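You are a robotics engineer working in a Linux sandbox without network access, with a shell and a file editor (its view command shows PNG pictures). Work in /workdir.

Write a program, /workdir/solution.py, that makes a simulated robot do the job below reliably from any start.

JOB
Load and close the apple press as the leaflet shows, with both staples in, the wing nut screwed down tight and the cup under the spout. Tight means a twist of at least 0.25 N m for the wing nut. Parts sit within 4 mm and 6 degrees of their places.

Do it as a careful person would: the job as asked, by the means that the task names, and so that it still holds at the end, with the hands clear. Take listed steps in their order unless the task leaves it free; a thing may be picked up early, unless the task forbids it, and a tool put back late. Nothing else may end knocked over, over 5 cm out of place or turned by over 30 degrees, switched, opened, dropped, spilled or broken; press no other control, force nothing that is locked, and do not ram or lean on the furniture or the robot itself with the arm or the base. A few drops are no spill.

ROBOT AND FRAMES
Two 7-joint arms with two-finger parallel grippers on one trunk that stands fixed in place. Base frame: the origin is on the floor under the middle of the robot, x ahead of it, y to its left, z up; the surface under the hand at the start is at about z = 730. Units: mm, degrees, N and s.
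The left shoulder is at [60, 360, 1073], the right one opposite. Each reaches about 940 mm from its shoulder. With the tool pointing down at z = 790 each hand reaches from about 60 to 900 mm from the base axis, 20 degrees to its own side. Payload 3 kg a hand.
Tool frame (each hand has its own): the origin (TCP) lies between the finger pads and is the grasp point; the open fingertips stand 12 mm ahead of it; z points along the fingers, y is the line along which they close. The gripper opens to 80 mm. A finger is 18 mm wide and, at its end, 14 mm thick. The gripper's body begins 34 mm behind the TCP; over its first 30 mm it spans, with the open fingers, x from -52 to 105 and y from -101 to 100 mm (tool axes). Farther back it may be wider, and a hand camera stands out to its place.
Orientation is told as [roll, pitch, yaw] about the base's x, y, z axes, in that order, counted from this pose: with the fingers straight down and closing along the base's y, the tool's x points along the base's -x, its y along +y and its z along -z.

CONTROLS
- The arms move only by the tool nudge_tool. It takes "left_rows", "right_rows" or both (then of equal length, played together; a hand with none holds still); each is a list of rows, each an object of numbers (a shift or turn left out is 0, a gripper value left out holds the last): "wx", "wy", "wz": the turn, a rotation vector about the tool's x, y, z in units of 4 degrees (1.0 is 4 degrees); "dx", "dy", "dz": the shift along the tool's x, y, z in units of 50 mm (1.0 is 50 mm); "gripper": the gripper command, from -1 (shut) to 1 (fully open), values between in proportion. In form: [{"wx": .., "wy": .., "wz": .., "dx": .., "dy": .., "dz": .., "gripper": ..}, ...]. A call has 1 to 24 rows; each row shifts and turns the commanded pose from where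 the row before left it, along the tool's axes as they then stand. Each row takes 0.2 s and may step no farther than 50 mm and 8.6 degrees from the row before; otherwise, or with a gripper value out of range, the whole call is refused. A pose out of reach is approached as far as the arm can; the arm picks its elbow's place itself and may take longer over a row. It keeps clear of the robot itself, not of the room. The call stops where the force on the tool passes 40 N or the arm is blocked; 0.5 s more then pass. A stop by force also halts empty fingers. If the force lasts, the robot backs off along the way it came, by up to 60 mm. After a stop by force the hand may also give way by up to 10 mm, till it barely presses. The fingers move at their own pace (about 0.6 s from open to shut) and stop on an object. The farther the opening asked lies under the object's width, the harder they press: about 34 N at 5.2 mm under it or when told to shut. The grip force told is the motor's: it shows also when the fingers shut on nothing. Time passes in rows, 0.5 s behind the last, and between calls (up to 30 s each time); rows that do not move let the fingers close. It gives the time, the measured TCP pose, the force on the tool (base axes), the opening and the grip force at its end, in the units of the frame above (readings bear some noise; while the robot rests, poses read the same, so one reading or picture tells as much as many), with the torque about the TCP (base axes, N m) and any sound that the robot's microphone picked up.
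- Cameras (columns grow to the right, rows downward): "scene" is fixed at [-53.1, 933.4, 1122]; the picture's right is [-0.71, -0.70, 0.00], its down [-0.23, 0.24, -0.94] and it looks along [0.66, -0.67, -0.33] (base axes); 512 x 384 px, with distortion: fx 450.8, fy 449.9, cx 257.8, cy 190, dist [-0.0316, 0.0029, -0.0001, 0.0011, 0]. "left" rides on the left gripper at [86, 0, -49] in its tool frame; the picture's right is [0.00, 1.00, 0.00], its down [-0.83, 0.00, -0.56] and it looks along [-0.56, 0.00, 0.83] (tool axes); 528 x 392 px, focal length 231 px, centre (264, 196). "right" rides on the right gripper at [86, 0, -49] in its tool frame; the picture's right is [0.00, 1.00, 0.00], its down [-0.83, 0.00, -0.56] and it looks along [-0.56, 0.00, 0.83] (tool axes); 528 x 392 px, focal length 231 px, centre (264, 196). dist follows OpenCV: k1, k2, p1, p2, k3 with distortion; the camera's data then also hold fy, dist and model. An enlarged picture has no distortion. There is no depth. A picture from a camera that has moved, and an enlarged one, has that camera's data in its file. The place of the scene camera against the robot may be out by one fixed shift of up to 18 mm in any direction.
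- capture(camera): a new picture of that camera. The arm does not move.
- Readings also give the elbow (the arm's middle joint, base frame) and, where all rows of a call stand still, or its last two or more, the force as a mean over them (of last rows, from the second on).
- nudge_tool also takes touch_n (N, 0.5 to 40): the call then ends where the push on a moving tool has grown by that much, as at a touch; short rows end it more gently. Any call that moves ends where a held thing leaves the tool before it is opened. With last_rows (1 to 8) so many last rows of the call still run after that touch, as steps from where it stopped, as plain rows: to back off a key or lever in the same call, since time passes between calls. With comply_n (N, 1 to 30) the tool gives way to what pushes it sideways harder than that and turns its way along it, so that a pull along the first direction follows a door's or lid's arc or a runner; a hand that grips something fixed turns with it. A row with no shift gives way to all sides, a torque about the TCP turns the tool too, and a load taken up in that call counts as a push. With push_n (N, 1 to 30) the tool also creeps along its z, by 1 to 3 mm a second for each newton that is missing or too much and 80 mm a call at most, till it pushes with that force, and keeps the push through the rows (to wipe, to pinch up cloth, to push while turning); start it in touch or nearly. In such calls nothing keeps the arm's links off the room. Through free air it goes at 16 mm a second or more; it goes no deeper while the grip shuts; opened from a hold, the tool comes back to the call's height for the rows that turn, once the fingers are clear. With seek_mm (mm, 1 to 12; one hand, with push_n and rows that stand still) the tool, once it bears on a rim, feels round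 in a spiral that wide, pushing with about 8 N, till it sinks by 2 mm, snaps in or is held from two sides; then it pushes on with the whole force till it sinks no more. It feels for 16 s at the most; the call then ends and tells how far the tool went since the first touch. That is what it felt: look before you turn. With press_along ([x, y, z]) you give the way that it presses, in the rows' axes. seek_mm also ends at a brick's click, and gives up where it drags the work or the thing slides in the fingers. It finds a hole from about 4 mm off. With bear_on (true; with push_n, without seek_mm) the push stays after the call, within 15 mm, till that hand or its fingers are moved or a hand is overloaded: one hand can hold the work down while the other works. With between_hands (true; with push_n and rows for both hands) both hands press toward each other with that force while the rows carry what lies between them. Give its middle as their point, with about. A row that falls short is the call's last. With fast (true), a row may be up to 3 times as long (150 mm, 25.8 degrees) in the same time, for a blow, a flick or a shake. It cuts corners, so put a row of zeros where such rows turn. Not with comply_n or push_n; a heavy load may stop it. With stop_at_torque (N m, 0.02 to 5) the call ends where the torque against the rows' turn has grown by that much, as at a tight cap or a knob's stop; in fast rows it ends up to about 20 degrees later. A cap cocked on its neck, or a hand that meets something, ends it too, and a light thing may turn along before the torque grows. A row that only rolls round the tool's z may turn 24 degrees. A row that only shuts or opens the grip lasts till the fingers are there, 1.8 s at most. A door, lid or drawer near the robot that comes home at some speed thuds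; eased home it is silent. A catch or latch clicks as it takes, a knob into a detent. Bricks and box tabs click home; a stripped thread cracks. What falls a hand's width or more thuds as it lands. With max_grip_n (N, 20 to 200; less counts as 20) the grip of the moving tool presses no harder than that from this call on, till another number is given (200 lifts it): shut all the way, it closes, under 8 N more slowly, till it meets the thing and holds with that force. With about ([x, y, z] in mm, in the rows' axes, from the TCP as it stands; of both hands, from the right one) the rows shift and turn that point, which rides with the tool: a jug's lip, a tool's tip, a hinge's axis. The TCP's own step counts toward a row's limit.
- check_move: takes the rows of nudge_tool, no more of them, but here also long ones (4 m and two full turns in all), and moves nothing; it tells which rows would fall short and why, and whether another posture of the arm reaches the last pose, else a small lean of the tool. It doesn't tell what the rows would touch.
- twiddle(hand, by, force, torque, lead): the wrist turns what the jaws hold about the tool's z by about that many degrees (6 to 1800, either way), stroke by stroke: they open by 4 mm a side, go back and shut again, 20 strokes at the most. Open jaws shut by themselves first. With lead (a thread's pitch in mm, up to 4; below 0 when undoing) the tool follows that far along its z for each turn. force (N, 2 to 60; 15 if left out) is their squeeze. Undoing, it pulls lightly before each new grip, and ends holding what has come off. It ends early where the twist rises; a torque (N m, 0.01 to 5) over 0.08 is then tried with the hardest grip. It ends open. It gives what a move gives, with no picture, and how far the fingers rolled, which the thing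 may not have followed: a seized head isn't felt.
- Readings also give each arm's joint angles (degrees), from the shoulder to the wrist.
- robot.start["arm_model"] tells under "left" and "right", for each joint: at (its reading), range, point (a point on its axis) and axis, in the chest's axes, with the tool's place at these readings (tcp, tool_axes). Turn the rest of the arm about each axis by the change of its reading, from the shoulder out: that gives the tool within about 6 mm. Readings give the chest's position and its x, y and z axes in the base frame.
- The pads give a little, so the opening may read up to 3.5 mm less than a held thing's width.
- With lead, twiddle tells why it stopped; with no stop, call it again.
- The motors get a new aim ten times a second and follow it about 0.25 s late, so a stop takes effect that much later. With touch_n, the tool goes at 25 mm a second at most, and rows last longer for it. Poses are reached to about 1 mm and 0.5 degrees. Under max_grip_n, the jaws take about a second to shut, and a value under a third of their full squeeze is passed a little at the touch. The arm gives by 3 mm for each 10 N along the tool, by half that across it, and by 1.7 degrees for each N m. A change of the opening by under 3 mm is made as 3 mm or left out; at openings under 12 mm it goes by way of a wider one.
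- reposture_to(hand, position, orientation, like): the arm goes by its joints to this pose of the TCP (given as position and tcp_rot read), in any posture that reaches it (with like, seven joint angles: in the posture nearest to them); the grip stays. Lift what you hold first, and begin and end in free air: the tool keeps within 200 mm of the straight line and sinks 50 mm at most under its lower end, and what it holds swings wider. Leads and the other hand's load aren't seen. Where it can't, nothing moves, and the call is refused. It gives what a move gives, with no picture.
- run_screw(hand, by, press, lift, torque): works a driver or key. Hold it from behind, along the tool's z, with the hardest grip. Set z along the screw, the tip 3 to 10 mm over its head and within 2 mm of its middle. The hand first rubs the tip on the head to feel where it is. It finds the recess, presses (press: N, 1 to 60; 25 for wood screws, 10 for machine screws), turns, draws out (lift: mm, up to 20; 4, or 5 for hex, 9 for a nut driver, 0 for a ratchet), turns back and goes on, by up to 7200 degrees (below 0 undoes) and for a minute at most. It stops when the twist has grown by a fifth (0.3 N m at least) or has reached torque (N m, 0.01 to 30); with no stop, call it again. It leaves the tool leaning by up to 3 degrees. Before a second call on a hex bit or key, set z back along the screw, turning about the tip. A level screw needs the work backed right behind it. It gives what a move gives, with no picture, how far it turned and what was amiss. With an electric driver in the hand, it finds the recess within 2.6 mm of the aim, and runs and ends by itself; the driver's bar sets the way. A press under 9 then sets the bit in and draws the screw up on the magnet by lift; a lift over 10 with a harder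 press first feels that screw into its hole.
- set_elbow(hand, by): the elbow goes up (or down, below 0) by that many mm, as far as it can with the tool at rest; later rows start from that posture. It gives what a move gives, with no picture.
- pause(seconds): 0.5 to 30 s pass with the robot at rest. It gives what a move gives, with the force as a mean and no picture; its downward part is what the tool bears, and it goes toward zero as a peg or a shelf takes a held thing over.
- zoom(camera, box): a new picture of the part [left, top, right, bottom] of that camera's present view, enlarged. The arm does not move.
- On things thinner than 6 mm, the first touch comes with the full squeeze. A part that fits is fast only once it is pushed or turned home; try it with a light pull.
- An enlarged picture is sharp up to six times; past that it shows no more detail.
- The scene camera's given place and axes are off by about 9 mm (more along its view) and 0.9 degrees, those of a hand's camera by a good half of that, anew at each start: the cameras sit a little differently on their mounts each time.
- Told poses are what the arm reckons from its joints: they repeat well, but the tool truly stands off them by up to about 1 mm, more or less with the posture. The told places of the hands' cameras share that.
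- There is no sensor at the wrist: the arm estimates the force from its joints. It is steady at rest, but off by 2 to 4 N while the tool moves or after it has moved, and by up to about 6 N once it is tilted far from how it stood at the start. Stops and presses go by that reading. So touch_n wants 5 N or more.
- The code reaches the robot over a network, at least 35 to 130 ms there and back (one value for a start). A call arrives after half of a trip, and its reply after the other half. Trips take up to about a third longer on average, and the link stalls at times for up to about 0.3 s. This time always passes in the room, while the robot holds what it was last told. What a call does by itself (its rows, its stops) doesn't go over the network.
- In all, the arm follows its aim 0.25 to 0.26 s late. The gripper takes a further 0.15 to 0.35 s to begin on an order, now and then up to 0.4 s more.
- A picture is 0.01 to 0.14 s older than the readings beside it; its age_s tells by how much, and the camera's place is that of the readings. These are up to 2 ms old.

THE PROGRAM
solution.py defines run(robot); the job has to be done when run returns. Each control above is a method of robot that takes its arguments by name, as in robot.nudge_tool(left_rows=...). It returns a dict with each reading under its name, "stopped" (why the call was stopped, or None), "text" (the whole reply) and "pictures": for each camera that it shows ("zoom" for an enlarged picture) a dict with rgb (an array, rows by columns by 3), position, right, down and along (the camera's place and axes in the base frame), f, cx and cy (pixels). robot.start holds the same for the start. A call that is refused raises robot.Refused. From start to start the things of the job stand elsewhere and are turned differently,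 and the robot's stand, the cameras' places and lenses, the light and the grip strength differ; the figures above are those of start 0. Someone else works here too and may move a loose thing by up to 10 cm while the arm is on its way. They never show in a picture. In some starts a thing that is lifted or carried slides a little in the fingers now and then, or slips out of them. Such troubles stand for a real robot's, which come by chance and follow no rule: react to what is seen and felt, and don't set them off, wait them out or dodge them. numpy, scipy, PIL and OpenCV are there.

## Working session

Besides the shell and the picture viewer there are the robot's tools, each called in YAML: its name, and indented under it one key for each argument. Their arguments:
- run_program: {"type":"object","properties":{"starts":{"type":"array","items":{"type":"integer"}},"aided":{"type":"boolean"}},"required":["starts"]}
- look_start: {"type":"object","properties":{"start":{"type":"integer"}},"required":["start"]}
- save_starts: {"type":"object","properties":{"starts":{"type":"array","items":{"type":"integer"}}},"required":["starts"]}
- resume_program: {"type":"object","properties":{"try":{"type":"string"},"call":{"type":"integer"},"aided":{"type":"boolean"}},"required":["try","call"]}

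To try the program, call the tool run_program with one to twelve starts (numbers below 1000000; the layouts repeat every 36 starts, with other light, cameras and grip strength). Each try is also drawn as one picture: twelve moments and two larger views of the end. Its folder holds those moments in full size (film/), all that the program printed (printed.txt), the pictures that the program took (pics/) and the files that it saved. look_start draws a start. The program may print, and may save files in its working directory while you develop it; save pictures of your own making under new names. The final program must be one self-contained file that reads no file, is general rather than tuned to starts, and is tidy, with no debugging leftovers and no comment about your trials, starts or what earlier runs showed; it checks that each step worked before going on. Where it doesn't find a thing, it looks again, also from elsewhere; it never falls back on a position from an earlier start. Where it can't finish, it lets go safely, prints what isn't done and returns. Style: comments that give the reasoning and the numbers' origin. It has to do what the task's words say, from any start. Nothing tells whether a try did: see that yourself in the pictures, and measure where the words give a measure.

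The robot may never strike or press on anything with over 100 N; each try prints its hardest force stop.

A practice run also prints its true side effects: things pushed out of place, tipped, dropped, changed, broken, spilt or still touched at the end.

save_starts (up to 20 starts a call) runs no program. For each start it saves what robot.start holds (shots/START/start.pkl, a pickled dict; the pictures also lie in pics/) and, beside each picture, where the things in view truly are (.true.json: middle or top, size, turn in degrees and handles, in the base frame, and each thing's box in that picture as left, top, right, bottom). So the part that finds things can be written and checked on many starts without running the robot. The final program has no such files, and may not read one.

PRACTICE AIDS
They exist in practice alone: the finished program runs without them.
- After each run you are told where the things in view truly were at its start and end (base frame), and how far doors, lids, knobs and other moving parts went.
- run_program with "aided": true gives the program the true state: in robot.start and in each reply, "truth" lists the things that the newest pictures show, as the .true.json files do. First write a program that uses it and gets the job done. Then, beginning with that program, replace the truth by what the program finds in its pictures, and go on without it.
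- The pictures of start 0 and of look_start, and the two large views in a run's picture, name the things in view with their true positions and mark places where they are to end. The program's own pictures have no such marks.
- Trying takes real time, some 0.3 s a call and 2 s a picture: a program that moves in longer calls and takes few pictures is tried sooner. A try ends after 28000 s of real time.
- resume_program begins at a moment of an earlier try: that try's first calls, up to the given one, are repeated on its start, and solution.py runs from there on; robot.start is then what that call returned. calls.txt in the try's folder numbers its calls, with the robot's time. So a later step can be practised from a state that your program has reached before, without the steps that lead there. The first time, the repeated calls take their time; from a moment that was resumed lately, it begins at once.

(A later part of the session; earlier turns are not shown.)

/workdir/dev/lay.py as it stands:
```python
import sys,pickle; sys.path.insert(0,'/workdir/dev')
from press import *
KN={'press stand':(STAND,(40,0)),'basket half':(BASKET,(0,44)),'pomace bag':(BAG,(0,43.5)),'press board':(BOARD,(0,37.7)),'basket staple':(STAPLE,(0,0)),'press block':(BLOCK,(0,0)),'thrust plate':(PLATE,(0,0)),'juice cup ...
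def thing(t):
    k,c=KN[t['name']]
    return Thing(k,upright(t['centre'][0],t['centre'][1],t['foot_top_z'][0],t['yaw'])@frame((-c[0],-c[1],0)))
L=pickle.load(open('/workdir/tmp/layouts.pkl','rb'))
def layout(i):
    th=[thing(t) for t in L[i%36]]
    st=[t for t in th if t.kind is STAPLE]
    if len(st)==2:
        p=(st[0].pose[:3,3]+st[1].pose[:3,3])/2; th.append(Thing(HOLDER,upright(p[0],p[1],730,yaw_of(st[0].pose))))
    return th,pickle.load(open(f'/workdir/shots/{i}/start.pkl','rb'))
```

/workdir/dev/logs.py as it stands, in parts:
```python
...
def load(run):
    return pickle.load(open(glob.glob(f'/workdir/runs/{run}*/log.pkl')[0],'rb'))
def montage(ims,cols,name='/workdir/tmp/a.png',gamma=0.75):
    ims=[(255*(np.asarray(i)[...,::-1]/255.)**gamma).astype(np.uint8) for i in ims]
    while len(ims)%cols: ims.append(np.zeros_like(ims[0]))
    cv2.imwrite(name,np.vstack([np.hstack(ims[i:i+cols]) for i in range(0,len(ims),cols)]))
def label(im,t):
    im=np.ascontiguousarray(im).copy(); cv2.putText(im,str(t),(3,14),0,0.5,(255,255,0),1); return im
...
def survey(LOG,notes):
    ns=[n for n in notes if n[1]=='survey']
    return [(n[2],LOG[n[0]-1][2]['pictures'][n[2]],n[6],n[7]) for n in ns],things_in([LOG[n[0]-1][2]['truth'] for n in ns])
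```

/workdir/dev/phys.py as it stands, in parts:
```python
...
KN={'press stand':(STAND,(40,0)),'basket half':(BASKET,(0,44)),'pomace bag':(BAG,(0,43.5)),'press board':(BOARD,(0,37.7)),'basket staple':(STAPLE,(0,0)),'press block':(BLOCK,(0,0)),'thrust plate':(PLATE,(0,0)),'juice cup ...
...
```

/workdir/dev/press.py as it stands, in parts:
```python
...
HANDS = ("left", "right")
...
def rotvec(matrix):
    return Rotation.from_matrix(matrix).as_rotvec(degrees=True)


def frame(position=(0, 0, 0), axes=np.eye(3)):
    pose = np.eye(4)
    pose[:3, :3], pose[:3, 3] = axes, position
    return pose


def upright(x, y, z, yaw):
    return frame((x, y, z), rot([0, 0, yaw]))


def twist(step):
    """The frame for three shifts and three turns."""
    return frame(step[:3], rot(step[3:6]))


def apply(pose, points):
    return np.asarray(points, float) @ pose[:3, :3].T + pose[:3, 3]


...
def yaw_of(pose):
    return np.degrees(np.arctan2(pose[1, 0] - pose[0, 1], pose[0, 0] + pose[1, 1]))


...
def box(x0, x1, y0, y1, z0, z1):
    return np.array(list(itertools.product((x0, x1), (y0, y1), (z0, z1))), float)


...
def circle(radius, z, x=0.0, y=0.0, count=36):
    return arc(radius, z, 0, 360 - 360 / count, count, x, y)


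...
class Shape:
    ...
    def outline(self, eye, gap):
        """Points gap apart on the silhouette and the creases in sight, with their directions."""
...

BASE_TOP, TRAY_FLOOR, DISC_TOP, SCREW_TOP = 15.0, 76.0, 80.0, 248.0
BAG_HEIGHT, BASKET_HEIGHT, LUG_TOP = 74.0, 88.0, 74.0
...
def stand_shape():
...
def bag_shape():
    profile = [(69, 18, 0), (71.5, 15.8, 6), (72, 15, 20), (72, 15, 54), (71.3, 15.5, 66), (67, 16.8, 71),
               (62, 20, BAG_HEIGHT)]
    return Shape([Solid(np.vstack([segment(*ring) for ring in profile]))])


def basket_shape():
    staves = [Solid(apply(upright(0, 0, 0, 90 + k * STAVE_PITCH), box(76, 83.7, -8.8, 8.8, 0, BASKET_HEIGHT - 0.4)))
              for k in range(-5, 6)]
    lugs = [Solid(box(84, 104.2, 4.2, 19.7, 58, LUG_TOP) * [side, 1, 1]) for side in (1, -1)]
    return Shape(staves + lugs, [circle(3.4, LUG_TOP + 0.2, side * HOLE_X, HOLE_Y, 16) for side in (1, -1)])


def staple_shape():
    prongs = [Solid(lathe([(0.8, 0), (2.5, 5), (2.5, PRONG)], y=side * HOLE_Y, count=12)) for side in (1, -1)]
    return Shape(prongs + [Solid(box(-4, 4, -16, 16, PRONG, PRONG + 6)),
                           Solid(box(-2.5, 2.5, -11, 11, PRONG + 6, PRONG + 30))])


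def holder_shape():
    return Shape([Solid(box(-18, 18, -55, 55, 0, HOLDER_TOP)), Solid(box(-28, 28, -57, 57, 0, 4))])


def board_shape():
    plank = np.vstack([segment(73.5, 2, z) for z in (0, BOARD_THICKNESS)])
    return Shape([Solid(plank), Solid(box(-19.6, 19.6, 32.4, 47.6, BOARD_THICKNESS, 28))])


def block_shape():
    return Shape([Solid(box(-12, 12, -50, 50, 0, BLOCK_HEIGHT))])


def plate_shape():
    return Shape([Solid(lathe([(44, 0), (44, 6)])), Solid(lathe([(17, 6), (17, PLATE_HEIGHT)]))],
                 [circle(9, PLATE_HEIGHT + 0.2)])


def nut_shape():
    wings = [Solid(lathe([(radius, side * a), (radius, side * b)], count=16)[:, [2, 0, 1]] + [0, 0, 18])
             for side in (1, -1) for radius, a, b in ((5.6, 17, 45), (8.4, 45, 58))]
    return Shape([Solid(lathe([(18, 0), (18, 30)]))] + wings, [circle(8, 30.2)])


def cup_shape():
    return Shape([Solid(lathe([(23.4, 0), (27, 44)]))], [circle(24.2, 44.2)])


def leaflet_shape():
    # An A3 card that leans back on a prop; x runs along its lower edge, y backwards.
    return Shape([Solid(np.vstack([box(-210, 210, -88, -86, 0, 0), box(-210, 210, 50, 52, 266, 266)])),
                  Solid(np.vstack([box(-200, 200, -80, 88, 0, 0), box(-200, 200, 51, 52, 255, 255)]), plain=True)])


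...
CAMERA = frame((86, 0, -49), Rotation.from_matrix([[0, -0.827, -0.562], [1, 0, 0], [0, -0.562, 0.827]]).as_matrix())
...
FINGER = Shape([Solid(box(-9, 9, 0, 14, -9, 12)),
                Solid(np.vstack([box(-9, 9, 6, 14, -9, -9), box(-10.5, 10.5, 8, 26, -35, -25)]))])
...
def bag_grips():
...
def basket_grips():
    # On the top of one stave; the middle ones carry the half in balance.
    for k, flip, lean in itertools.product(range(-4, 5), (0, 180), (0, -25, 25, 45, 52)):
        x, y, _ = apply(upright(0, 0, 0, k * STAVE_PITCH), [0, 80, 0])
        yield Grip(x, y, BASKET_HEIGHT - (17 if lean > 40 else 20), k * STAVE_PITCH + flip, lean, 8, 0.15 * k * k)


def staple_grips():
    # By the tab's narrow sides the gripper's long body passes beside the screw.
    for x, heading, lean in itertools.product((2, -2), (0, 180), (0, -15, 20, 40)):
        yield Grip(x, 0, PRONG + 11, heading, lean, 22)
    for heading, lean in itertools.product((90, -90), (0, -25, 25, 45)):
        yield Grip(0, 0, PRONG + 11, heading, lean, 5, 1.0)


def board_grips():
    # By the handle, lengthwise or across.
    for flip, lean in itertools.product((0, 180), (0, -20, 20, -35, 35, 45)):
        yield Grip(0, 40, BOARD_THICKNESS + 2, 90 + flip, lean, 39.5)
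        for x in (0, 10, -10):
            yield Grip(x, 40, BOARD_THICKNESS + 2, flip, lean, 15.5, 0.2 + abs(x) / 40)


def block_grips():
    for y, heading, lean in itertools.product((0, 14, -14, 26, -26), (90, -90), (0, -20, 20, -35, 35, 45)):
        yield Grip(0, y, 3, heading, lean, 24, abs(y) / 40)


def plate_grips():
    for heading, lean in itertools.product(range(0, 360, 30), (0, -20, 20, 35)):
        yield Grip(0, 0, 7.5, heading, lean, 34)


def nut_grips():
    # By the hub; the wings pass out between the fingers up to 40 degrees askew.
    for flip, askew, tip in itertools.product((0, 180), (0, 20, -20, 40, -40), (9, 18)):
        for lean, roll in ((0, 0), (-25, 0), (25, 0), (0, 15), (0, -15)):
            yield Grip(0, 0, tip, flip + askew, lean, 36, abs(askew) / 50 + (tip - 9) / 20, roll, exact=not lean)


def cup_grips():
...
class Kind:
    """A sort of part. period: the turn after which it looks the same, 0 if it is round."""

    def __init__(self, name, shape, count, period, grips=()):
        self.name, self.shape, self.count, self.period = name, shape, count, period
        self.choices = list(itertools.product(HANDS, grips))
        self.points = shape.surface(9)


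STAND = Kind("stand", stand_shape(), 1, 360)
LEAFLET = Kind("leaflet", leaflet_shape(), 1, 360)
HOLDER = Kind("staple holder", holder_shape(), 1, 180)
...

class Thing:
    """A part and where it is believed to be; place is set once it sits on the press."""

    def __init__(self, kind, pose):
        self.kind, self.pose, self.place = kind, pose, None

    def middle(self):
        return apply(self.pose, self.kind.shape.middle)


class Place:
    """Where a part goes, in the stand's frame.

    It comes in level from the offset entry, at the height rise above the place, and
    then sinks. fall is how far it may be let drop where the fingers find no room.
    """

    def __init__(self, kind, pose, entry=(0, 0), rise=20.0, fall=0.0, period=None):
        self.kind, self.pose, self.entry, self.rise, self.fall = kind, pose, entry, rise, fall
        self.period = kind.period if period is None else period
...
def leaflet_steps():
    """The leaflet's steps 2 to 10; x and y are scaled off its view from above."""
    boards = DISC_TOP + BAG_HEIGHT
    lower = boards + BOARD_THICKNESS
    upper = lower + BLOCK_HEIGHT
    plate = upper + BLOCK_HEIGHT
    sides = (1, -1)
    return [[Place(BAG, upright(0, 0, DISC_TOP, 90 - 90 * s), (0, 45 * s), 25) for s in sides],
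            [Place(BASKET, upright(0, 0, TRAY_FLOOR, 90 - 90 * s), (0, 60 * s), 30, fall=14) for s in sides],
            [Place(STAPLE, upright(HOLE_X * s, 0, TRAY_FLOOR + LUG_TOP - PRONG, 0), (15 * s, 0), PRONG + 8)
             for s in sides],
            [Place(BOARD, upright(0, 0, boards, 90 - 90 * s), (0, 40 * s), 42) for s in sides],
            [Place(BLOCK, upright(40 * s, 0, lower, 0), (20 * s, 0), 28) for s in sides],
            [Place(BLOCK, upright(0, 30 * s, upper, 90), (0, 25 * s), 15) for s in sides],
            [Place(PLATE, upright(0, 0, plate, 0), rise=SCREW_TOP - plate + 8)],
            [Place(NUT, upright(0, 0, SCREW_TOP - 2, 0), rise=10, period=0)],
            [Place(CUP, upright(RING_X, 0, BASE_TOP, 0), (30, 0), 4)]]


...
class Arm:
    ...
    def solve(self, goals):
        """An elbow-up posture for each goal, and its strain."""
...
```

```bash
cd /workdir; cat > dev/src/50_vision.py <<'E'


# ---------------------------------------------------------------- measuring in pictures

DRAWS = np.vstack([np.zeros(6), np.random.default_rng(0).normal(size=(799, 6))])  # trial steps of a search


def sample(image, pixels):
    """The image's values at an array of pixels of two or more dimensions; 0 outside it."""
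    flat = np.float32(pixels).reshape(len(pixels), -1, 2)
    return cv2.remap(image, flat, None, cv2.INTER_LINEAR).reshape(pixels.shape[:-1] + image.shape[2:])


def doubled(normals):
    """Directions with their angle doubled, so that both signs of a contrast count alike."""
    x, y = normals[..., 0], normals[..., 1]
    return np.stack([x * x - y * y, 2 * x * y], -1)


def edges_of(colours):
    """Two fields of doubled directions: the edges' energy, and thin edges of strength 0 to 1."""
    dx, dy = (cv2.Sobel(colours, cv2.CV_32F, *order) / 8 for order in ((1, 0), (0, 1)))
    energy = np.dstack([(dx * dx - dy * dy).sum(2), (2 * dx * dy).sum(2)])
    size = norm(energy, axis=2) + 1e-6
    slope, angle = np.sqrt(size), np.arctan2(energy[..., 1], energy[..., 0]) / 2
    crest = cv2.Canny(np.int16(100 * slope * np.cos(angle)), np.int16(100 * slope * np.sin(angle)), 1, 1, L2gradient=True)
    return energy, energy * ((crest > 0) * strength(slope, cv2.GaussianBlur(colours[..., 0], (0, 0), 2)) / size)[..., None]


def strength(slope, brightness):
    """0 for the grain and the table's mottling (under 1.5 % a pixel), 1 for a plain edge (5 %)."""
    return np.clip((slope / (brightness + 30) - 0.015) / 0.035, 0, 1)


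def spread_out(thin, blur):
    """Thin edges blurred so that they keep their strength in their middle."""
    return cv2.GaussianBlur(thin, (0, 0), blur) * np.float32(blur * np.sqrt(2 * np.pi))


def tints_of(rgb):
    """Red against green and green against blue, as logarithms: shade hardly changes them."""
    logs = np.log(rgb + 6)
    return logs[..., :2] - logs[..., 1:]


class Camera:
    """How a hand camera truly sits against its told place, and the tint of the table in it."""

    def __init__(self):
        self.pose = np.eye(4)
        self.tint = None


class View:
    """A hand camera's picture, with the fingers that stand in it."""

    def __init__(self, picture, camera, tool, opening):
        self.camera, self.tool, self.opening = camera, tool, opening
        axes = np.array([picture["right"], picture["down"], picture["along"]]).T
        self.told = frame(picture["position"], Rotation.from_matrix(axes).as_matrix())
        self.focal, self.centre = picture["f"], np.array([picture["cx"], picture["cy"]]) - 0.5
        rgb = cv2.GaussianBlur(np.float32(picture["rgb"]), (0, 0), 0.8)
        self.tints = cv2.GaussianBlur(tints_of(rgb), (0, 0), 1.0)
        self.colours = rgb @ np.float32([[0.33, 1.2, 0], [0.34, -1.35, 1.2], [0.33, 0, -1.45]])
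        self.energy, self.thin = edges_of(self.colours)
        self.blurred = {}
        self.free = self.free_of_fingers()

    @property
    def pose(self):
        return self.told @ self.camera.pose

    def free_of_fingers(self):
        """1 where neither a finger nor the gripper's body, with a rim of 2 mm, nor the picture's border is."""
        free = np.zeros(self.thin.shape[:2], np.float32)
        free[3:-3, 3:-3] = 1
        solids = [(solid.corners + [0, self.opening / 2, 0]) * [1, side, 1] for solid in FINGER.solids for side in (1, -1)]
        for corners in solids + [box(-19, 19, -100, 100, -60, -35)]:
            swollen = (corners[:, None] + box(-2, 2, -2, 2, -2, 2)).reshape(-1, 3)
            cv2.fillConvexPoly(free, cv2.convexHull(np.int32(self.project(apply(self.tool, swollen)))), 0)
        return free

    def project(self, points):
        local = apply(inv(self.pose), points)
        return local[..., :2] / np.maximum(local[..., 2:], 1.0) * self.focal + self.centre

    def shows(self, points):
        return sample(self.free, self.project(points)[None])[0] > 0.99 if len(points) else np.zeros(0, bool)

    def rates(self, points, pivot):
        """How the points' pixels move with three shifts (per mm) and three turns (per degree) of the pivot."""
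        axes = self.pose[:3, :3].T @ pivot[:3, :3]
        local = apply(inv(self.pose), points)
        turns = np.cross(axes.T, (local - apply(inv(self.pose), pivot[:3, 3]))[:, None]) * np.radians(1)
        moves = np.concatenate([np.broadcast_to(axes.T, turns.shape), turns], 1) / local[:, None, 2:]
        return self.focal * (moves[..., :2] - moves[..., 2:] * (local[:, :2] / local[:, 2:])[:, None])

    def trace(self, thing, scene):
        """What is in sight of a thing's outline: points some 4 pixels apart, their pixels and normals."""
        eye, shape = self.pose[:3, 3], thing.kind.shape
        gap = max(4 * norm(eye - thing.middle()) / self.focal, shape.radius / 50)
        points, directions = shape.outline(apply(inv(thing.pose), eye), gap)
        points, directions = apply(thing.pose, points), directions @ thing.pose[:3, :3].T
        seen = self.shows(points)
        for other in scene:
            if other is not thing and seen.any():
                seen[seen] = ~other.hides(eye, points[seen])
        points, pixels = points[seen], self.project(points[seen])
        normals = (self.project(points + 0.1 * directions[seen]) - pixels)[:, ::-1] * [1, -1]
        return points, pixels, normals / (norm(normals, axis=1)[:, None] + 1e-9)

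    def agreement(self, pixels, normals, blur):
        """How well edges within about blur pixels run across the normals, summed over the last axis."""
        if blur not in self.blurred:
            self.blurred[blur] = spread_out(self.thin * self.free[..., None], blur)
        return np.clip((sample(self.blurred[blur], pixels) * doubled(normals)).sum(-1), 0, 1).sum(-1)

    def edges(self, pixels, normals, reach):
        """How far along each normal the likeliest edge within reach lies, and its strength."""
        steps = np.arange(-int(reach) - 2.0, int(reach) + 3)
        across = pixels[:, None] + steps[:, None] * normals[:, None]
        along = np.array([-1.5, 0, 1.5])[:, None] * (normals[:, ::-1] * [1, -1])[:, None, None]
        energy = sample(self.energy, across[:, :, None] + along).mean(2)
        slope = np.sqrt(np.maximum((energy * doubled(normals)[:, None]).sum(2), 0))
        before, peak, after = slope[:, :-2], slope[:, 1:-1], slope[:, 2:]
        places = steps[1:-1] + np.clip(0.5 * (after - before) / np.maximum(2 * peak - before - after, 1e-6), -0.5, 0.5)
        strong = strength(peak, sample(self.colours, across[:, 1:-1])[..., 0]) * ((peak >= before) & (peak > after))
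        best = np.arange(len(pixels)), (strong * peak ** 0.3 * np.exp(-(places / reach) ** 2)).argmax(1)
        return places[best], strong[best]

    def likeness(self, kind):
        """0 to 1: the kind's hue within some 20 degrees, at half its saturation or more."""
        tint = (self.tints - self.camera.tint) @ np.complex64([1, 1j]) / complex(*kind.tint)
        return np.float32(np.exp(-(np.angle(tint, deg=True) / 22) ** 2) * np.clip((np.abs(tint) - 0.25) / 0.35, 0, 1))


class Body:
    """Things, or a camera, that may be off as one: by about spread, three shifts and three turns of the pivot."""

    def __init__(self, members, spread, pivot=None):
        self.members, self.spread = members, np.array(spread, float)
        self.pivot = frame(members[0].middle()) if pivot is None else pivot
        self.moved = np.zeros(6)  # in units of the spread

    def move(self, step):
        change = self.pivot @ twist(step * self.spread) @ inv(self.pivot)
        for member in self.members:
            member.pose = change @ member.pose
        self.pivot = change @ self.pivot
        self.moved += step


def level(shift, turn):
    """The spread of a thing that stands on something level."""
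    return shift, shift, 0, 0, 0, turn


def search(views, body, scene):
    """Moves the body, coarse to fine, to where its outline meets the most edges."""
    for share in (1.0, 0.4, 0.15):
        steps, score, count = share * DRAWS * (body.spread > 0), 0.0, 1e-6
        for view, thing in itertools.product(views, body.members):
            points, pixels, normals = (values[::2] for values in view.trace(thing, scene))
            if len(points):
                rates = view.rates(points, body.pivot) * body.spread[:, None]
                blur = 1.5 * 2 ** np.clip(np.rint(np.log2(share * np.median(norm(rates, axis=(1, 2))) / 5)), 0, 3)
                score += view.agreement(pixels + np.tensordot(steps, rates, (1, 1)), normals, blur)
                count += len(points)
        body.move(steps[np.argmax(score / count - 0.004 * ((body.moved + steps) ** 2).sum(1))])


def refine(views, bodies, scene, reaches=(3.0, 2.0, 1.5)):
    """Least squares of the outlines against the nearest edges, for all bodies together."""
    slots = {member: slice(6 * k, 6 * k + 6) for k, body in enumerate(bodies) for member in body.members}
    things = [(thing, body) for body in bodies for thing in body.members if isinstance(thing, Thing)]
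    spreads = np.concatenate([body.spread for body in bodies])
    for reach in reaches:
        rows = [np.zeros((0, len(spreads) + 2))]
        for view, (thing, body) in itertools.product(views, things):
            points, pixels, normals = view.trace(thing, scene)
            if len(points):
                row = np.zeros((len(points), len(spreads)))
                row[:, slots[thing]] = np.einsum("nki,ni->nk", view.rates(points, body.pivot), normals)
                if view.camera in slots:
                    row[:, slots[view.camera]] = -np.einsum("nki,ni->nk", view.rates(points, view.pose), normals)
                rows.append(np.column_stack([row * spreads, *view.edges(pixels, normals, reach)]))
        rows = np.vstack(rows)
        rates, offsets, weights = rows[:, :-2], rows[:, -2], rows[:, -1]
        moved, step = np.concatenate([body.moved for body in bodies]), np.zeros(len(spreads))
        for _ in range(5):
            # Neighbouring points share the model's errors, so each counts as 2 pixels unsure.
            weighted = rates.T * weights / (1 + (2 * (offsets - rates @ step) / reach) ** 2) ** 2 / 2.0 ** 2
            step = np.linalg.solve(weighted @ rates + np.eye(len(step)), weighted @ offsets - moved)
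        for body, part in zip(bodies, step.reshape(-1, 6)):
            body.move(part)


def fit(views, body, scene):
    search(views, body, scene)
    refine(views, [body], scene)


def support(views, thing, scene):
    """The share of the thing's outline in sight that lies on edges, and the number of its points."""
    found, count = 0.0, 0
    for view in views:
        _, pixels, normals = view.trace(thing, scene)
        if len(pixels):
            offsets, weights = view.edges(pixels, normals, 2.0)
            found += weights @ np.exp(-(offsets / 1.5) ** 2)
            count += len(pixels)
    return found / max(count, 1), count
E
python3 - <<'E'
import re
p='/workdir/dev/src/20_parts.py'; s=open(p).read()
s=s.replace("BASE_TOP, TRAY_FLOOR, DISC_TOP, SCREW_TOP = 15.0,","BASE_TOP, TRAY_FLOOR, DISC_TOP, SCREW_TOP = 18.0,")
s=s.replace('''    """A sort of part. period: the turn after which it looks the same, 0 if it is round."""

    def __init__(self, name, shape, count, period, grips=()):
        self.name, self.shape, self.count, self.period = name, shape, count, period
''','''    """A sort of part.

    period is the turn after which it looks the same, 0 if it is round. tint is its colour
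    against the table's (see tints_of), and levels are the heights at which its section is telling.
    """

    def __init__(self, name, shape, count, period, tint, levels, grips=()):
        self.name, self.shape, self.count, self.period = name, shape, count, period
        self.tint, self.levels = tint, levels
''')
old=s[s.index('STAND = Kind('):s.index('\n\nclass Thing')]
new='''STAND = Kind("stand", stand_shape(), 1, 360, (1.1, 0.18), (17, 86))
LEAFLET = Kind("leaflet", leaflet_shape(), 1, 360, (-0.02, -0.06), (2, 264))
HOLDER = Kind("staple holder", holder_shape(), 1, 180, (0.23, 0.38), (33,))
BAG = Kind("bag", bag_shape(), 2, 360, (0.12, 0.26), (25, 62), bag_grips())
BASKET = Kind("basket half", basket_shape(), 2, 360, (0.25, 0.25), (40, 86), basket_grips())
STAPLE = Kind("staple", staple_shape(), 2, 180, (0.25, 0.6), (), staple_grips())
BOARD = Kind("board", board_shape(), 2, 360, (0.15, 0.29), (11,), board_grips())
BLOCK = Kind("block", block_shape(), 4, 180, (0.25, 0.15), (21,), block_grips())
PLATE = Kind("thrust plate", plate_shape(), 1, 0, (-0.55, 0.13), (5,), plate_grips())
NUT = Kind("wing nut", nut_shape(), 1, 180, (0.9, 0.08), (18,), nut_grips())
CUP = Kind("cup", cup_shape(), 1, 0, (-0.02, -0.07), (43,), cup_grips())
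'''
s=s.replace(old,new)
s=s.replace('''        return apply(self.pose, self.kind.shape.middle)
''','''        return apply(self.pose, self.kind.shape.middle)

    def hides(self, eye, points):
        """Which points lie behind the thing, or within 1 mm of that."""
        hidden = np.zeros(len(points), bool)
        rays, middle = points - eye, self.middle() - eye
        near = norm(np.cross(rays, middle), axis=1) < (self.kind.shape.radius + 1) * norm(rays, axis=1)
        if near.any():
            own = inv(self.pose)
            hidden[near] = self.kind.shape.hides(apply(own, eye), apply(own, points[near]), 1.0)
        return hidden
''')
s=s.replace("upright(0, 0, SCREW_TOP - 2, 0), rise=10","upright(0, 0, SCREW_TOP - 6, 0), rise=14")
open(p,'w').write(s)
E
cat dev/src/*.py > dev/press.py
cat >> dev/logs.py <<'E'
def draw(view,things,scene=None,scale=2,gamma=0.8):
    im=cv2.resize(view.rgb,None,fx=scale,fy=scale,interpolation=cv2.INTER_CUBIC).copy()
    im=(255*(im/255.)**gamma).astype(np.uint8)
    m=cv2.resize(view.free,None,fx=scale,fy=scale)<0.5; im[m]=(im[m]*0.8+[0,0,50]).astype(np.uint8)
    for t in things:
        P,px,n=view.trace(t,things if scene is None else scene)
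        for u in px: cv2.circle(im,tuple(int(x) for x in np.round(((u+.5)*scale-.5)*4)),4,(0,255,0),-1,cv2.LINE_AA,2)
    return im
def mkview(pic,cam,tool,w):
    v=View(pic,cam,tool,w); v.rgb=pic['rgb']; return v
def f1(v,n=1): return np.round(np.array(v,float),n).tolist()
def six(T): return np.r_[T[:3,3],rotvec(T[:3,:3])]
E
cat > tmp/v1.py <<'E'
import sys,time; sys.path.insert(0,'dev')
from logs import *
for s in sys.argv[1:]:
    LOG,notes=load(f'018_start{s}')
    pics,th=survey(LOG,notes); cams={h:Camera() for h in HANDS}
    t0=time.time()
    V=[mkview(p,cams[h],T,w) for h,p,T,w in pics]; t1=time.time()
    true=[t.pose.copy() for t in th]
    for t in th: fit(V,Body([t],level(3,2)),th)
    t2=time.time()
    B=[Body([t],level(5,5)) for t in th]+[Body([c],(4,4,4,.5,.5,.5),np.eye(4)) for c in cams.values()]
    refine(V,B,th,(5,4,3,2,1.5,1.5)); t3=time.time()
    print(s,f1([t1-t0,t2-t1,t3-t2]),[f1(six(c.pose),2) for c in cams.values()])
    for t,T in zip(th,true): print('  ',t.kind.name,f1(t.middle()[:2]-apply(T,t.kind.shape.middle)[:2]),f1(yaw_of(inv(T)@t.pose)),f1(support(V,t,th),2))
montage([draw(V[i],th) for i in (1,7)],2,gamma=1)
E
export OMP_NUM_THREADS=1 OPENBLAS_NUM_THREADS=1; python3 tmp/v1.py 40 41
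```

```text
40 [0.3, 1.8, 1.8] [[-1.52, 2.75, 0.95, -0.36, -0.08, -0.22], [-1.71, -1.57, -1.3, 0.36, -0.55, 0.22]]
   stand [-0.5, 0.1] -0.1 [0.67, 2667.0]
   basket half [-0.3, -0.5] -0.1 [0.66, 1604.0]
   bag [0.4, 0.2] -0.1 [0.84, 254.0]
   board [0.5, 0.1] 0.1 [0.72, 626.0]
   staple [-0.2, 0.7] -0.1 [0.55, 150.0]
   block [-0.2, -0.6] 1.0 [0.74, 257.0]
   block [0.0, 1.1] 0.3 [0.78, 248.0]
   basket half [0.0, -0.6] 0.5 [0.73, 2472.0]
   bag [-0.8, -0.4] 0.4 [0.77, 166.0]
   board [0.1, -0.4] 0.5 [0.7, 609.0]
   staple [-1.2, 1.5] 0.4 [0.46, 110.0]
   block [1.0, -1.0] 1.6 [0.77, 140.0]
   block [1.0, -0.7] 0.6 [0.86, 151.0]
   thrust plate [0.7, -0.2] -0.2 [0.82, 399.0]
   cup [0.0, 0.0] -0.3 [0.69, 103.0]
   wing nut [1.4, -1.1] -0.4 [0.72, 246.0]
   staple holder [-0.8, -0.7] 0.0 [0.68, 431.0]
41 [0.3, 1.5, 1.5] [[-2.77, 3.29, -5.14, -0.71, 0.33, 0.77], [2.9, 3.61, 0.1, -0.16, -0.32, -0.64]]
   stand [-1.6, 0.6] 0.4 [0.72, 2292.0]
   basket half [-1.4, -1.1] 0.6 [0.7, 786.0]
   bag [0.3, 0.3] -0.7 [0.72, 214.0]
   board [0.4, -0.1] 0.2 [0.76, 657.0]
   staple [-2.0, -2.7] 0.2 [0.6, 81.0]
   block [-0.4, -0.8] -0.3 [0.79, 285.0]
   block [0.0, -0.7] 0.5 [0.81, 197.0]
   basket half [-2.2, -0.4] -0.1 [0.67, 1940.0]
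   bag [-0.3, 0.1] -0.1 [0.76, 173.0]
   board [-0.2, 0.3] 0.7 [0.68, 573.0]
   staple [-2.0, -2.7] -0.4 [0.62, 80.0]
   block [-0.6, 0.0] -0.4 [0.84, 138.0]
   block [4.5, -0.2] -7.1 [0.47, 326.0]
   thrust plate [-0.3, 0.1] 0.3 [0.82, 516.0]
   cup [-1.1, -0.1] -0.0 [0.79, 116.0]
   wing nut [1.4, 0.2] -0.4 [0.72, 388.0]
   staple holder [-1.8, -0.5] -0.5 [0.66, 233.0]
```

View /workdir/tmp/a.png

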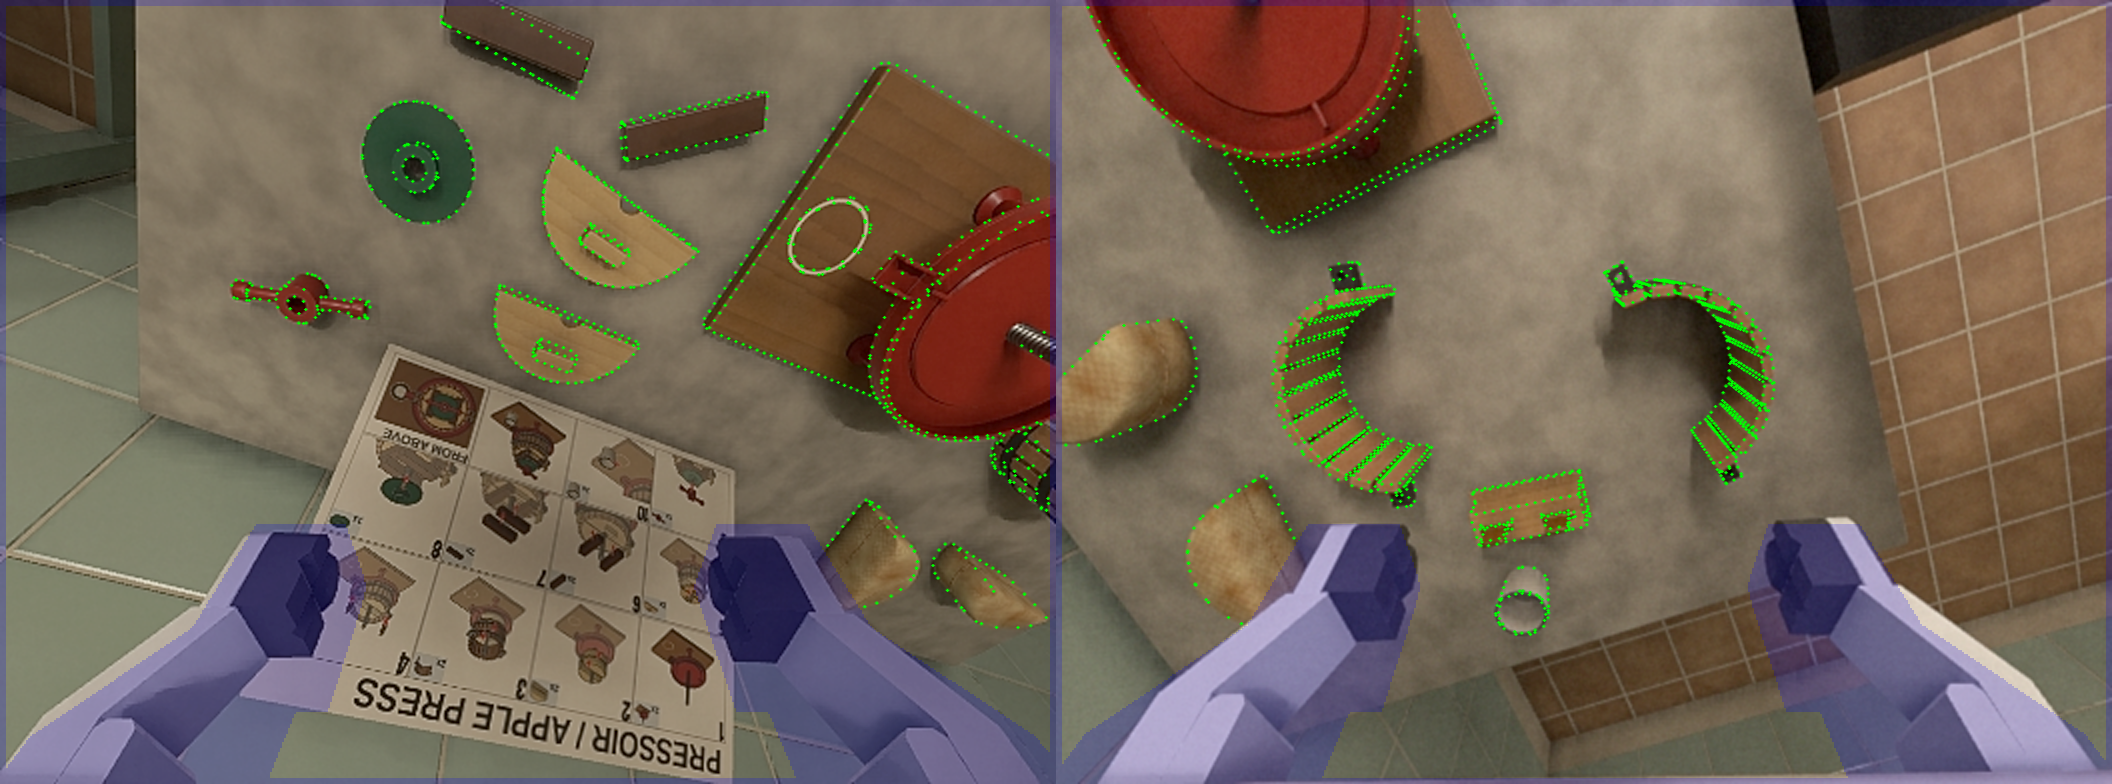

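```bash
cd /workdir; cat >> dev/logs.py <<'E'
RUNS=['018_start%d'%s for s in (40,41,42,43,44,45,47,48)]
def shots(LOG,notes,cams,tags=None,kinds=None):
    holder=[t for t in survey(LOG,notes)[1] if t.kind is HOLDER]
    for n in notes:
        if (tags is None or n[1] in tags) and (kinds is None or n[3] in kinds):
            r=LOG[n[0]-1][2]; th=[]
            for t in r['truth']:
                if t['name'] in KN:
                    x=thing(t); x.tilt=t['tilt']; x.truth=t; th.append(x)
            for h in holder: h.tilt=0
            yield n,mkview(r['pictures'][n[2]],cams[n[2]],n[6],n[7]),th+holder
def refcams(run):
    d=pickle.load(open('/workdir/tmp/refcams.pkl','rb'))[run]; cams={h:Camera() for h in HANDS}
    for h in HANDS: cams[h].pose=d[h]
    return cams
E
cat > tmp/v2.py <<'E'
import sys,time; sys.path.insert(0,'dev')
from logs import *
TC=apply(inv(CAMERA),[0,0,0]); out={}
for run in RUNS:
    LOG,notes=load(run)
    pics,th=survey(LOG,notes); cams={h:Camera() for h in HANDS}
    V=[mkview(p,cams[h],T,w) for h,p,T,w in pics]
    for t in th: fit(V,Body([t],level(3,2)),th)
    B=[Body([t],level(5,5)) for t in th]+[Body([c],(4,4,4,.5,.5,.5),np.eye(4)) for c in cams.values()]
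    refine(V,B,th,(5,4,3,2,1.5,1.5))
    first={h:c.pose.copy() for h,c in cams.items()}
    S=list(shots(LOG,notes,cams,('survey','hover','around','left')))
    for reach in (5,4,3,2,1.5,1.5):
        for h,c in cams.items():
            rows=[]
            for n,v,ts in S:
                if v.camera is not c: continue
                for t in ts:
                    if t.tilt or t.kind in (BAG,STAPLE,HOLDER): continue
                    P,px,nr=v.trace(t,ts)
                    if len(P)>10:
                        mm=norm(t.middle()-v.pose[:3,3])/v.focal
                        o,w=v.edges(px,nr,reach*max(1,0.7/mm)); rows.append(np.column_stack([-np.einsum('nki,ni->nk',v.rates(P,v.pose),nr),o,w*min(1,80/len(P))/(0.3**2+(0.6/mm)**2),np.full(len(P),reach*max(1,0.7/mm))]))
            R=np.vstack(rows); J,o,w,re=R[:,:6],R[:,6],R[:,7],R[:,8]; x=np.zeros(6)
            for _ in range(5):
                W=J.T*w/(1+(2*(o-J@x)/re)**2)**2; x=np.linalg.solve(W@J,W@o)
            c.pose=c.pose@twist(x)
    out[run]={h:c.pose for h,c in cams.items()}
    for h,c in cams.items(): print(run,h,sum(v.camera is c for n,v,ts in S),f1(six(c.pose),2),'survey-ref',f1(six(first[h])-six(c.pose),2),'at tcp',f1(CAMERA[:3,:3]@(apply(first[h],TC)-apply(c.pose,TC))))
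pickle.dump(out,open('tmp/refcams.pkl','wb'))
E
export OMP_NUM_THREADS=1 OPENBLAS_NUM_THREADS=1; time python3 tmp/v2.py
```

```text
018_start40 left 7 [-1.33, 2.76, 0.69, -0.38, -0.09, -0.25] survey-ref [-0.19, -0.01, 0.26, 0.01, 0.01, 0.03] at tcp [-0.1, -0.2, 0.2]
018_start40 right 5 [-1.94, -2.46, -1.46, 0.25, -0.51, 0.24] survey-ref [0.23, 0.89, 0.16, 0.1, -0.04, -0.02] at tcp [-0.7, 0.2, -0.2]
018_start41 left 47 [-1.14, 3.25, -5.45, -0.79, 0.1, 0.7] survey-ref [-1.64, 0.04, 0.31, 0.08, 0.24, 0.07] at tcp [-0.1, -1.3, 0.4]
018_start41 right 5 [1.96, 3.84, 0.4, -0.14, -0.26, -0.54] survey-ref [0.94, -0.22, -0.3, -0.02, -0.07, -0.1] at tcp [0.3, 0.9, -0.2]
018_start42 left 16 [0.68, -4.9, -0.46, -0.2, -0.67, 0.31] survey-ref [-0.97, 1.51, -0.37, 0.12, 0.1, -0.04] at tcp [-0.9, -0.8, -1.0]
018_start42 right 5 [-2.06, 1.35, 0.66, -0.17, 0.03, -0.24] survey-ref [-0.19, -0.39, -0.02, -0.05, -0.05, 0.03] at tcp [0.3, -0.3, 0.1]
018_start43 left 13 [1.04, -1.39, 4.16, -0.28, 0.12, -0.35] survey-ref [-0.49, -0.32, 0.09, 0.02, 0.09, 0.02] at tcp [0.2, -0.4, 0.3]
018_start43 right 5 [-1.16, 2.54, 5.48, 0.13, -0.39, 0.37] survey-ref [0.08, -1.16, 0.01, -0.14, 0.05, -0.08] at tcp [0.8, 0.2, 0.5]
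018_start44 left 38 [-4.47, 1.56, 6.0, -0.44, 0.05, 0.18] survey-ref [0.65, 0.21, 0.4, 0.06, -0.04, -0.02] at tcp [-0.4, 0.6, 0.3]
018_start44 right 8 [0.54, 5.17, -0.21, -0.24, -0.42, 0.26] survey-ref [-0.48, -0.66, -0.03, -0.08, 0.1, -0.06] at tcp [0.5, -0.3, 0.2]
018_start45 left 28 [-0.1, 0.23, -0.88, 0.09, -0.52, -0.19] survey-ref [-0.58, 0.47, -0.3, 0.05, 0.08, 0.01] at tcp [-0.2, -0.5, -0.4]
018_start45 right 5 [0.9, 2.36, -7.94, -0.35, 0.08, -0.11] survey-ref [-0.13, 0.19, 0.5, 0.05, 0.02, -0.05] at tcp [-0.4, -0.1, 0.4]
018_start47 left 36 [3.76, 3.83, 0.93, -0.46, -0.18, 0.42] survey-ref [-0.55, -0.92, -1.06, -0.04, 0.01, 0.04] at tcp [1.3, -0.6, -0.4]
018_start47 right 20 [-1.41, 7.09, 4.35, -0.37, 0.32, 0.28] survey-ref [1.16, -1.17, -0.57, -0.1, -0.06, -0.06] at tcp [1.2, 1.1, 0.0]
018_start48 left 37 [-2.54, 1.07, -2.01, 0.34, -0.29, 0.3] survey-ref [0.29, -0.17, 0.23, 0.01, -0.04, 0.04] at tcp [0.0, 0.2, 0.3]
018_start48 right 5 [-1.04, 2.27, -1.28, 0.7, -0.14, -0.13] survey-ref [0.54, -3.07, -0.28, -0.34, 0.01, -0.03] at tcp [2.4, 0.6, 1.0]
real	1m3.017s
user	1m1.467s
sys	0m1.646s
```

```bash
cd /workdir; cat > tmp/v3.py <<'E'
import sys,time; sys.path.insert(0,'dev')
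from logs import *
ims=[]
for run,tags,k in (('018_start41',['hover'],2),('018_start48',['hover'],0),('018_start47',['hover'],4),('018_start44',['hover'],3)):
    LOG,notes=load(run); cams=refcams(run)
    n,v,ts=list(shots(LOG,notes,cams,tags))[k]
    FK=Kind('f',FINGER,1,360,(0,0),())
    fs=[Thing(FK,v.tool@upright(0,0,0,a)@frame((0,v.opening/2,0))) for a in (0,180)]
    v.free[:]=1
    im=draw(v,fs,scale=4,gamma=0.6)[230*4:,264*4:]
    ims.append(label(im,f'{run} {v.opening}'))
montage(ims,2,gamma=1)
E
export OMP_NUM_THREADS=1 OPENBLAS_NUM_THREADS=1; python3 tmp/v3.py
```

```text
(no output)
```

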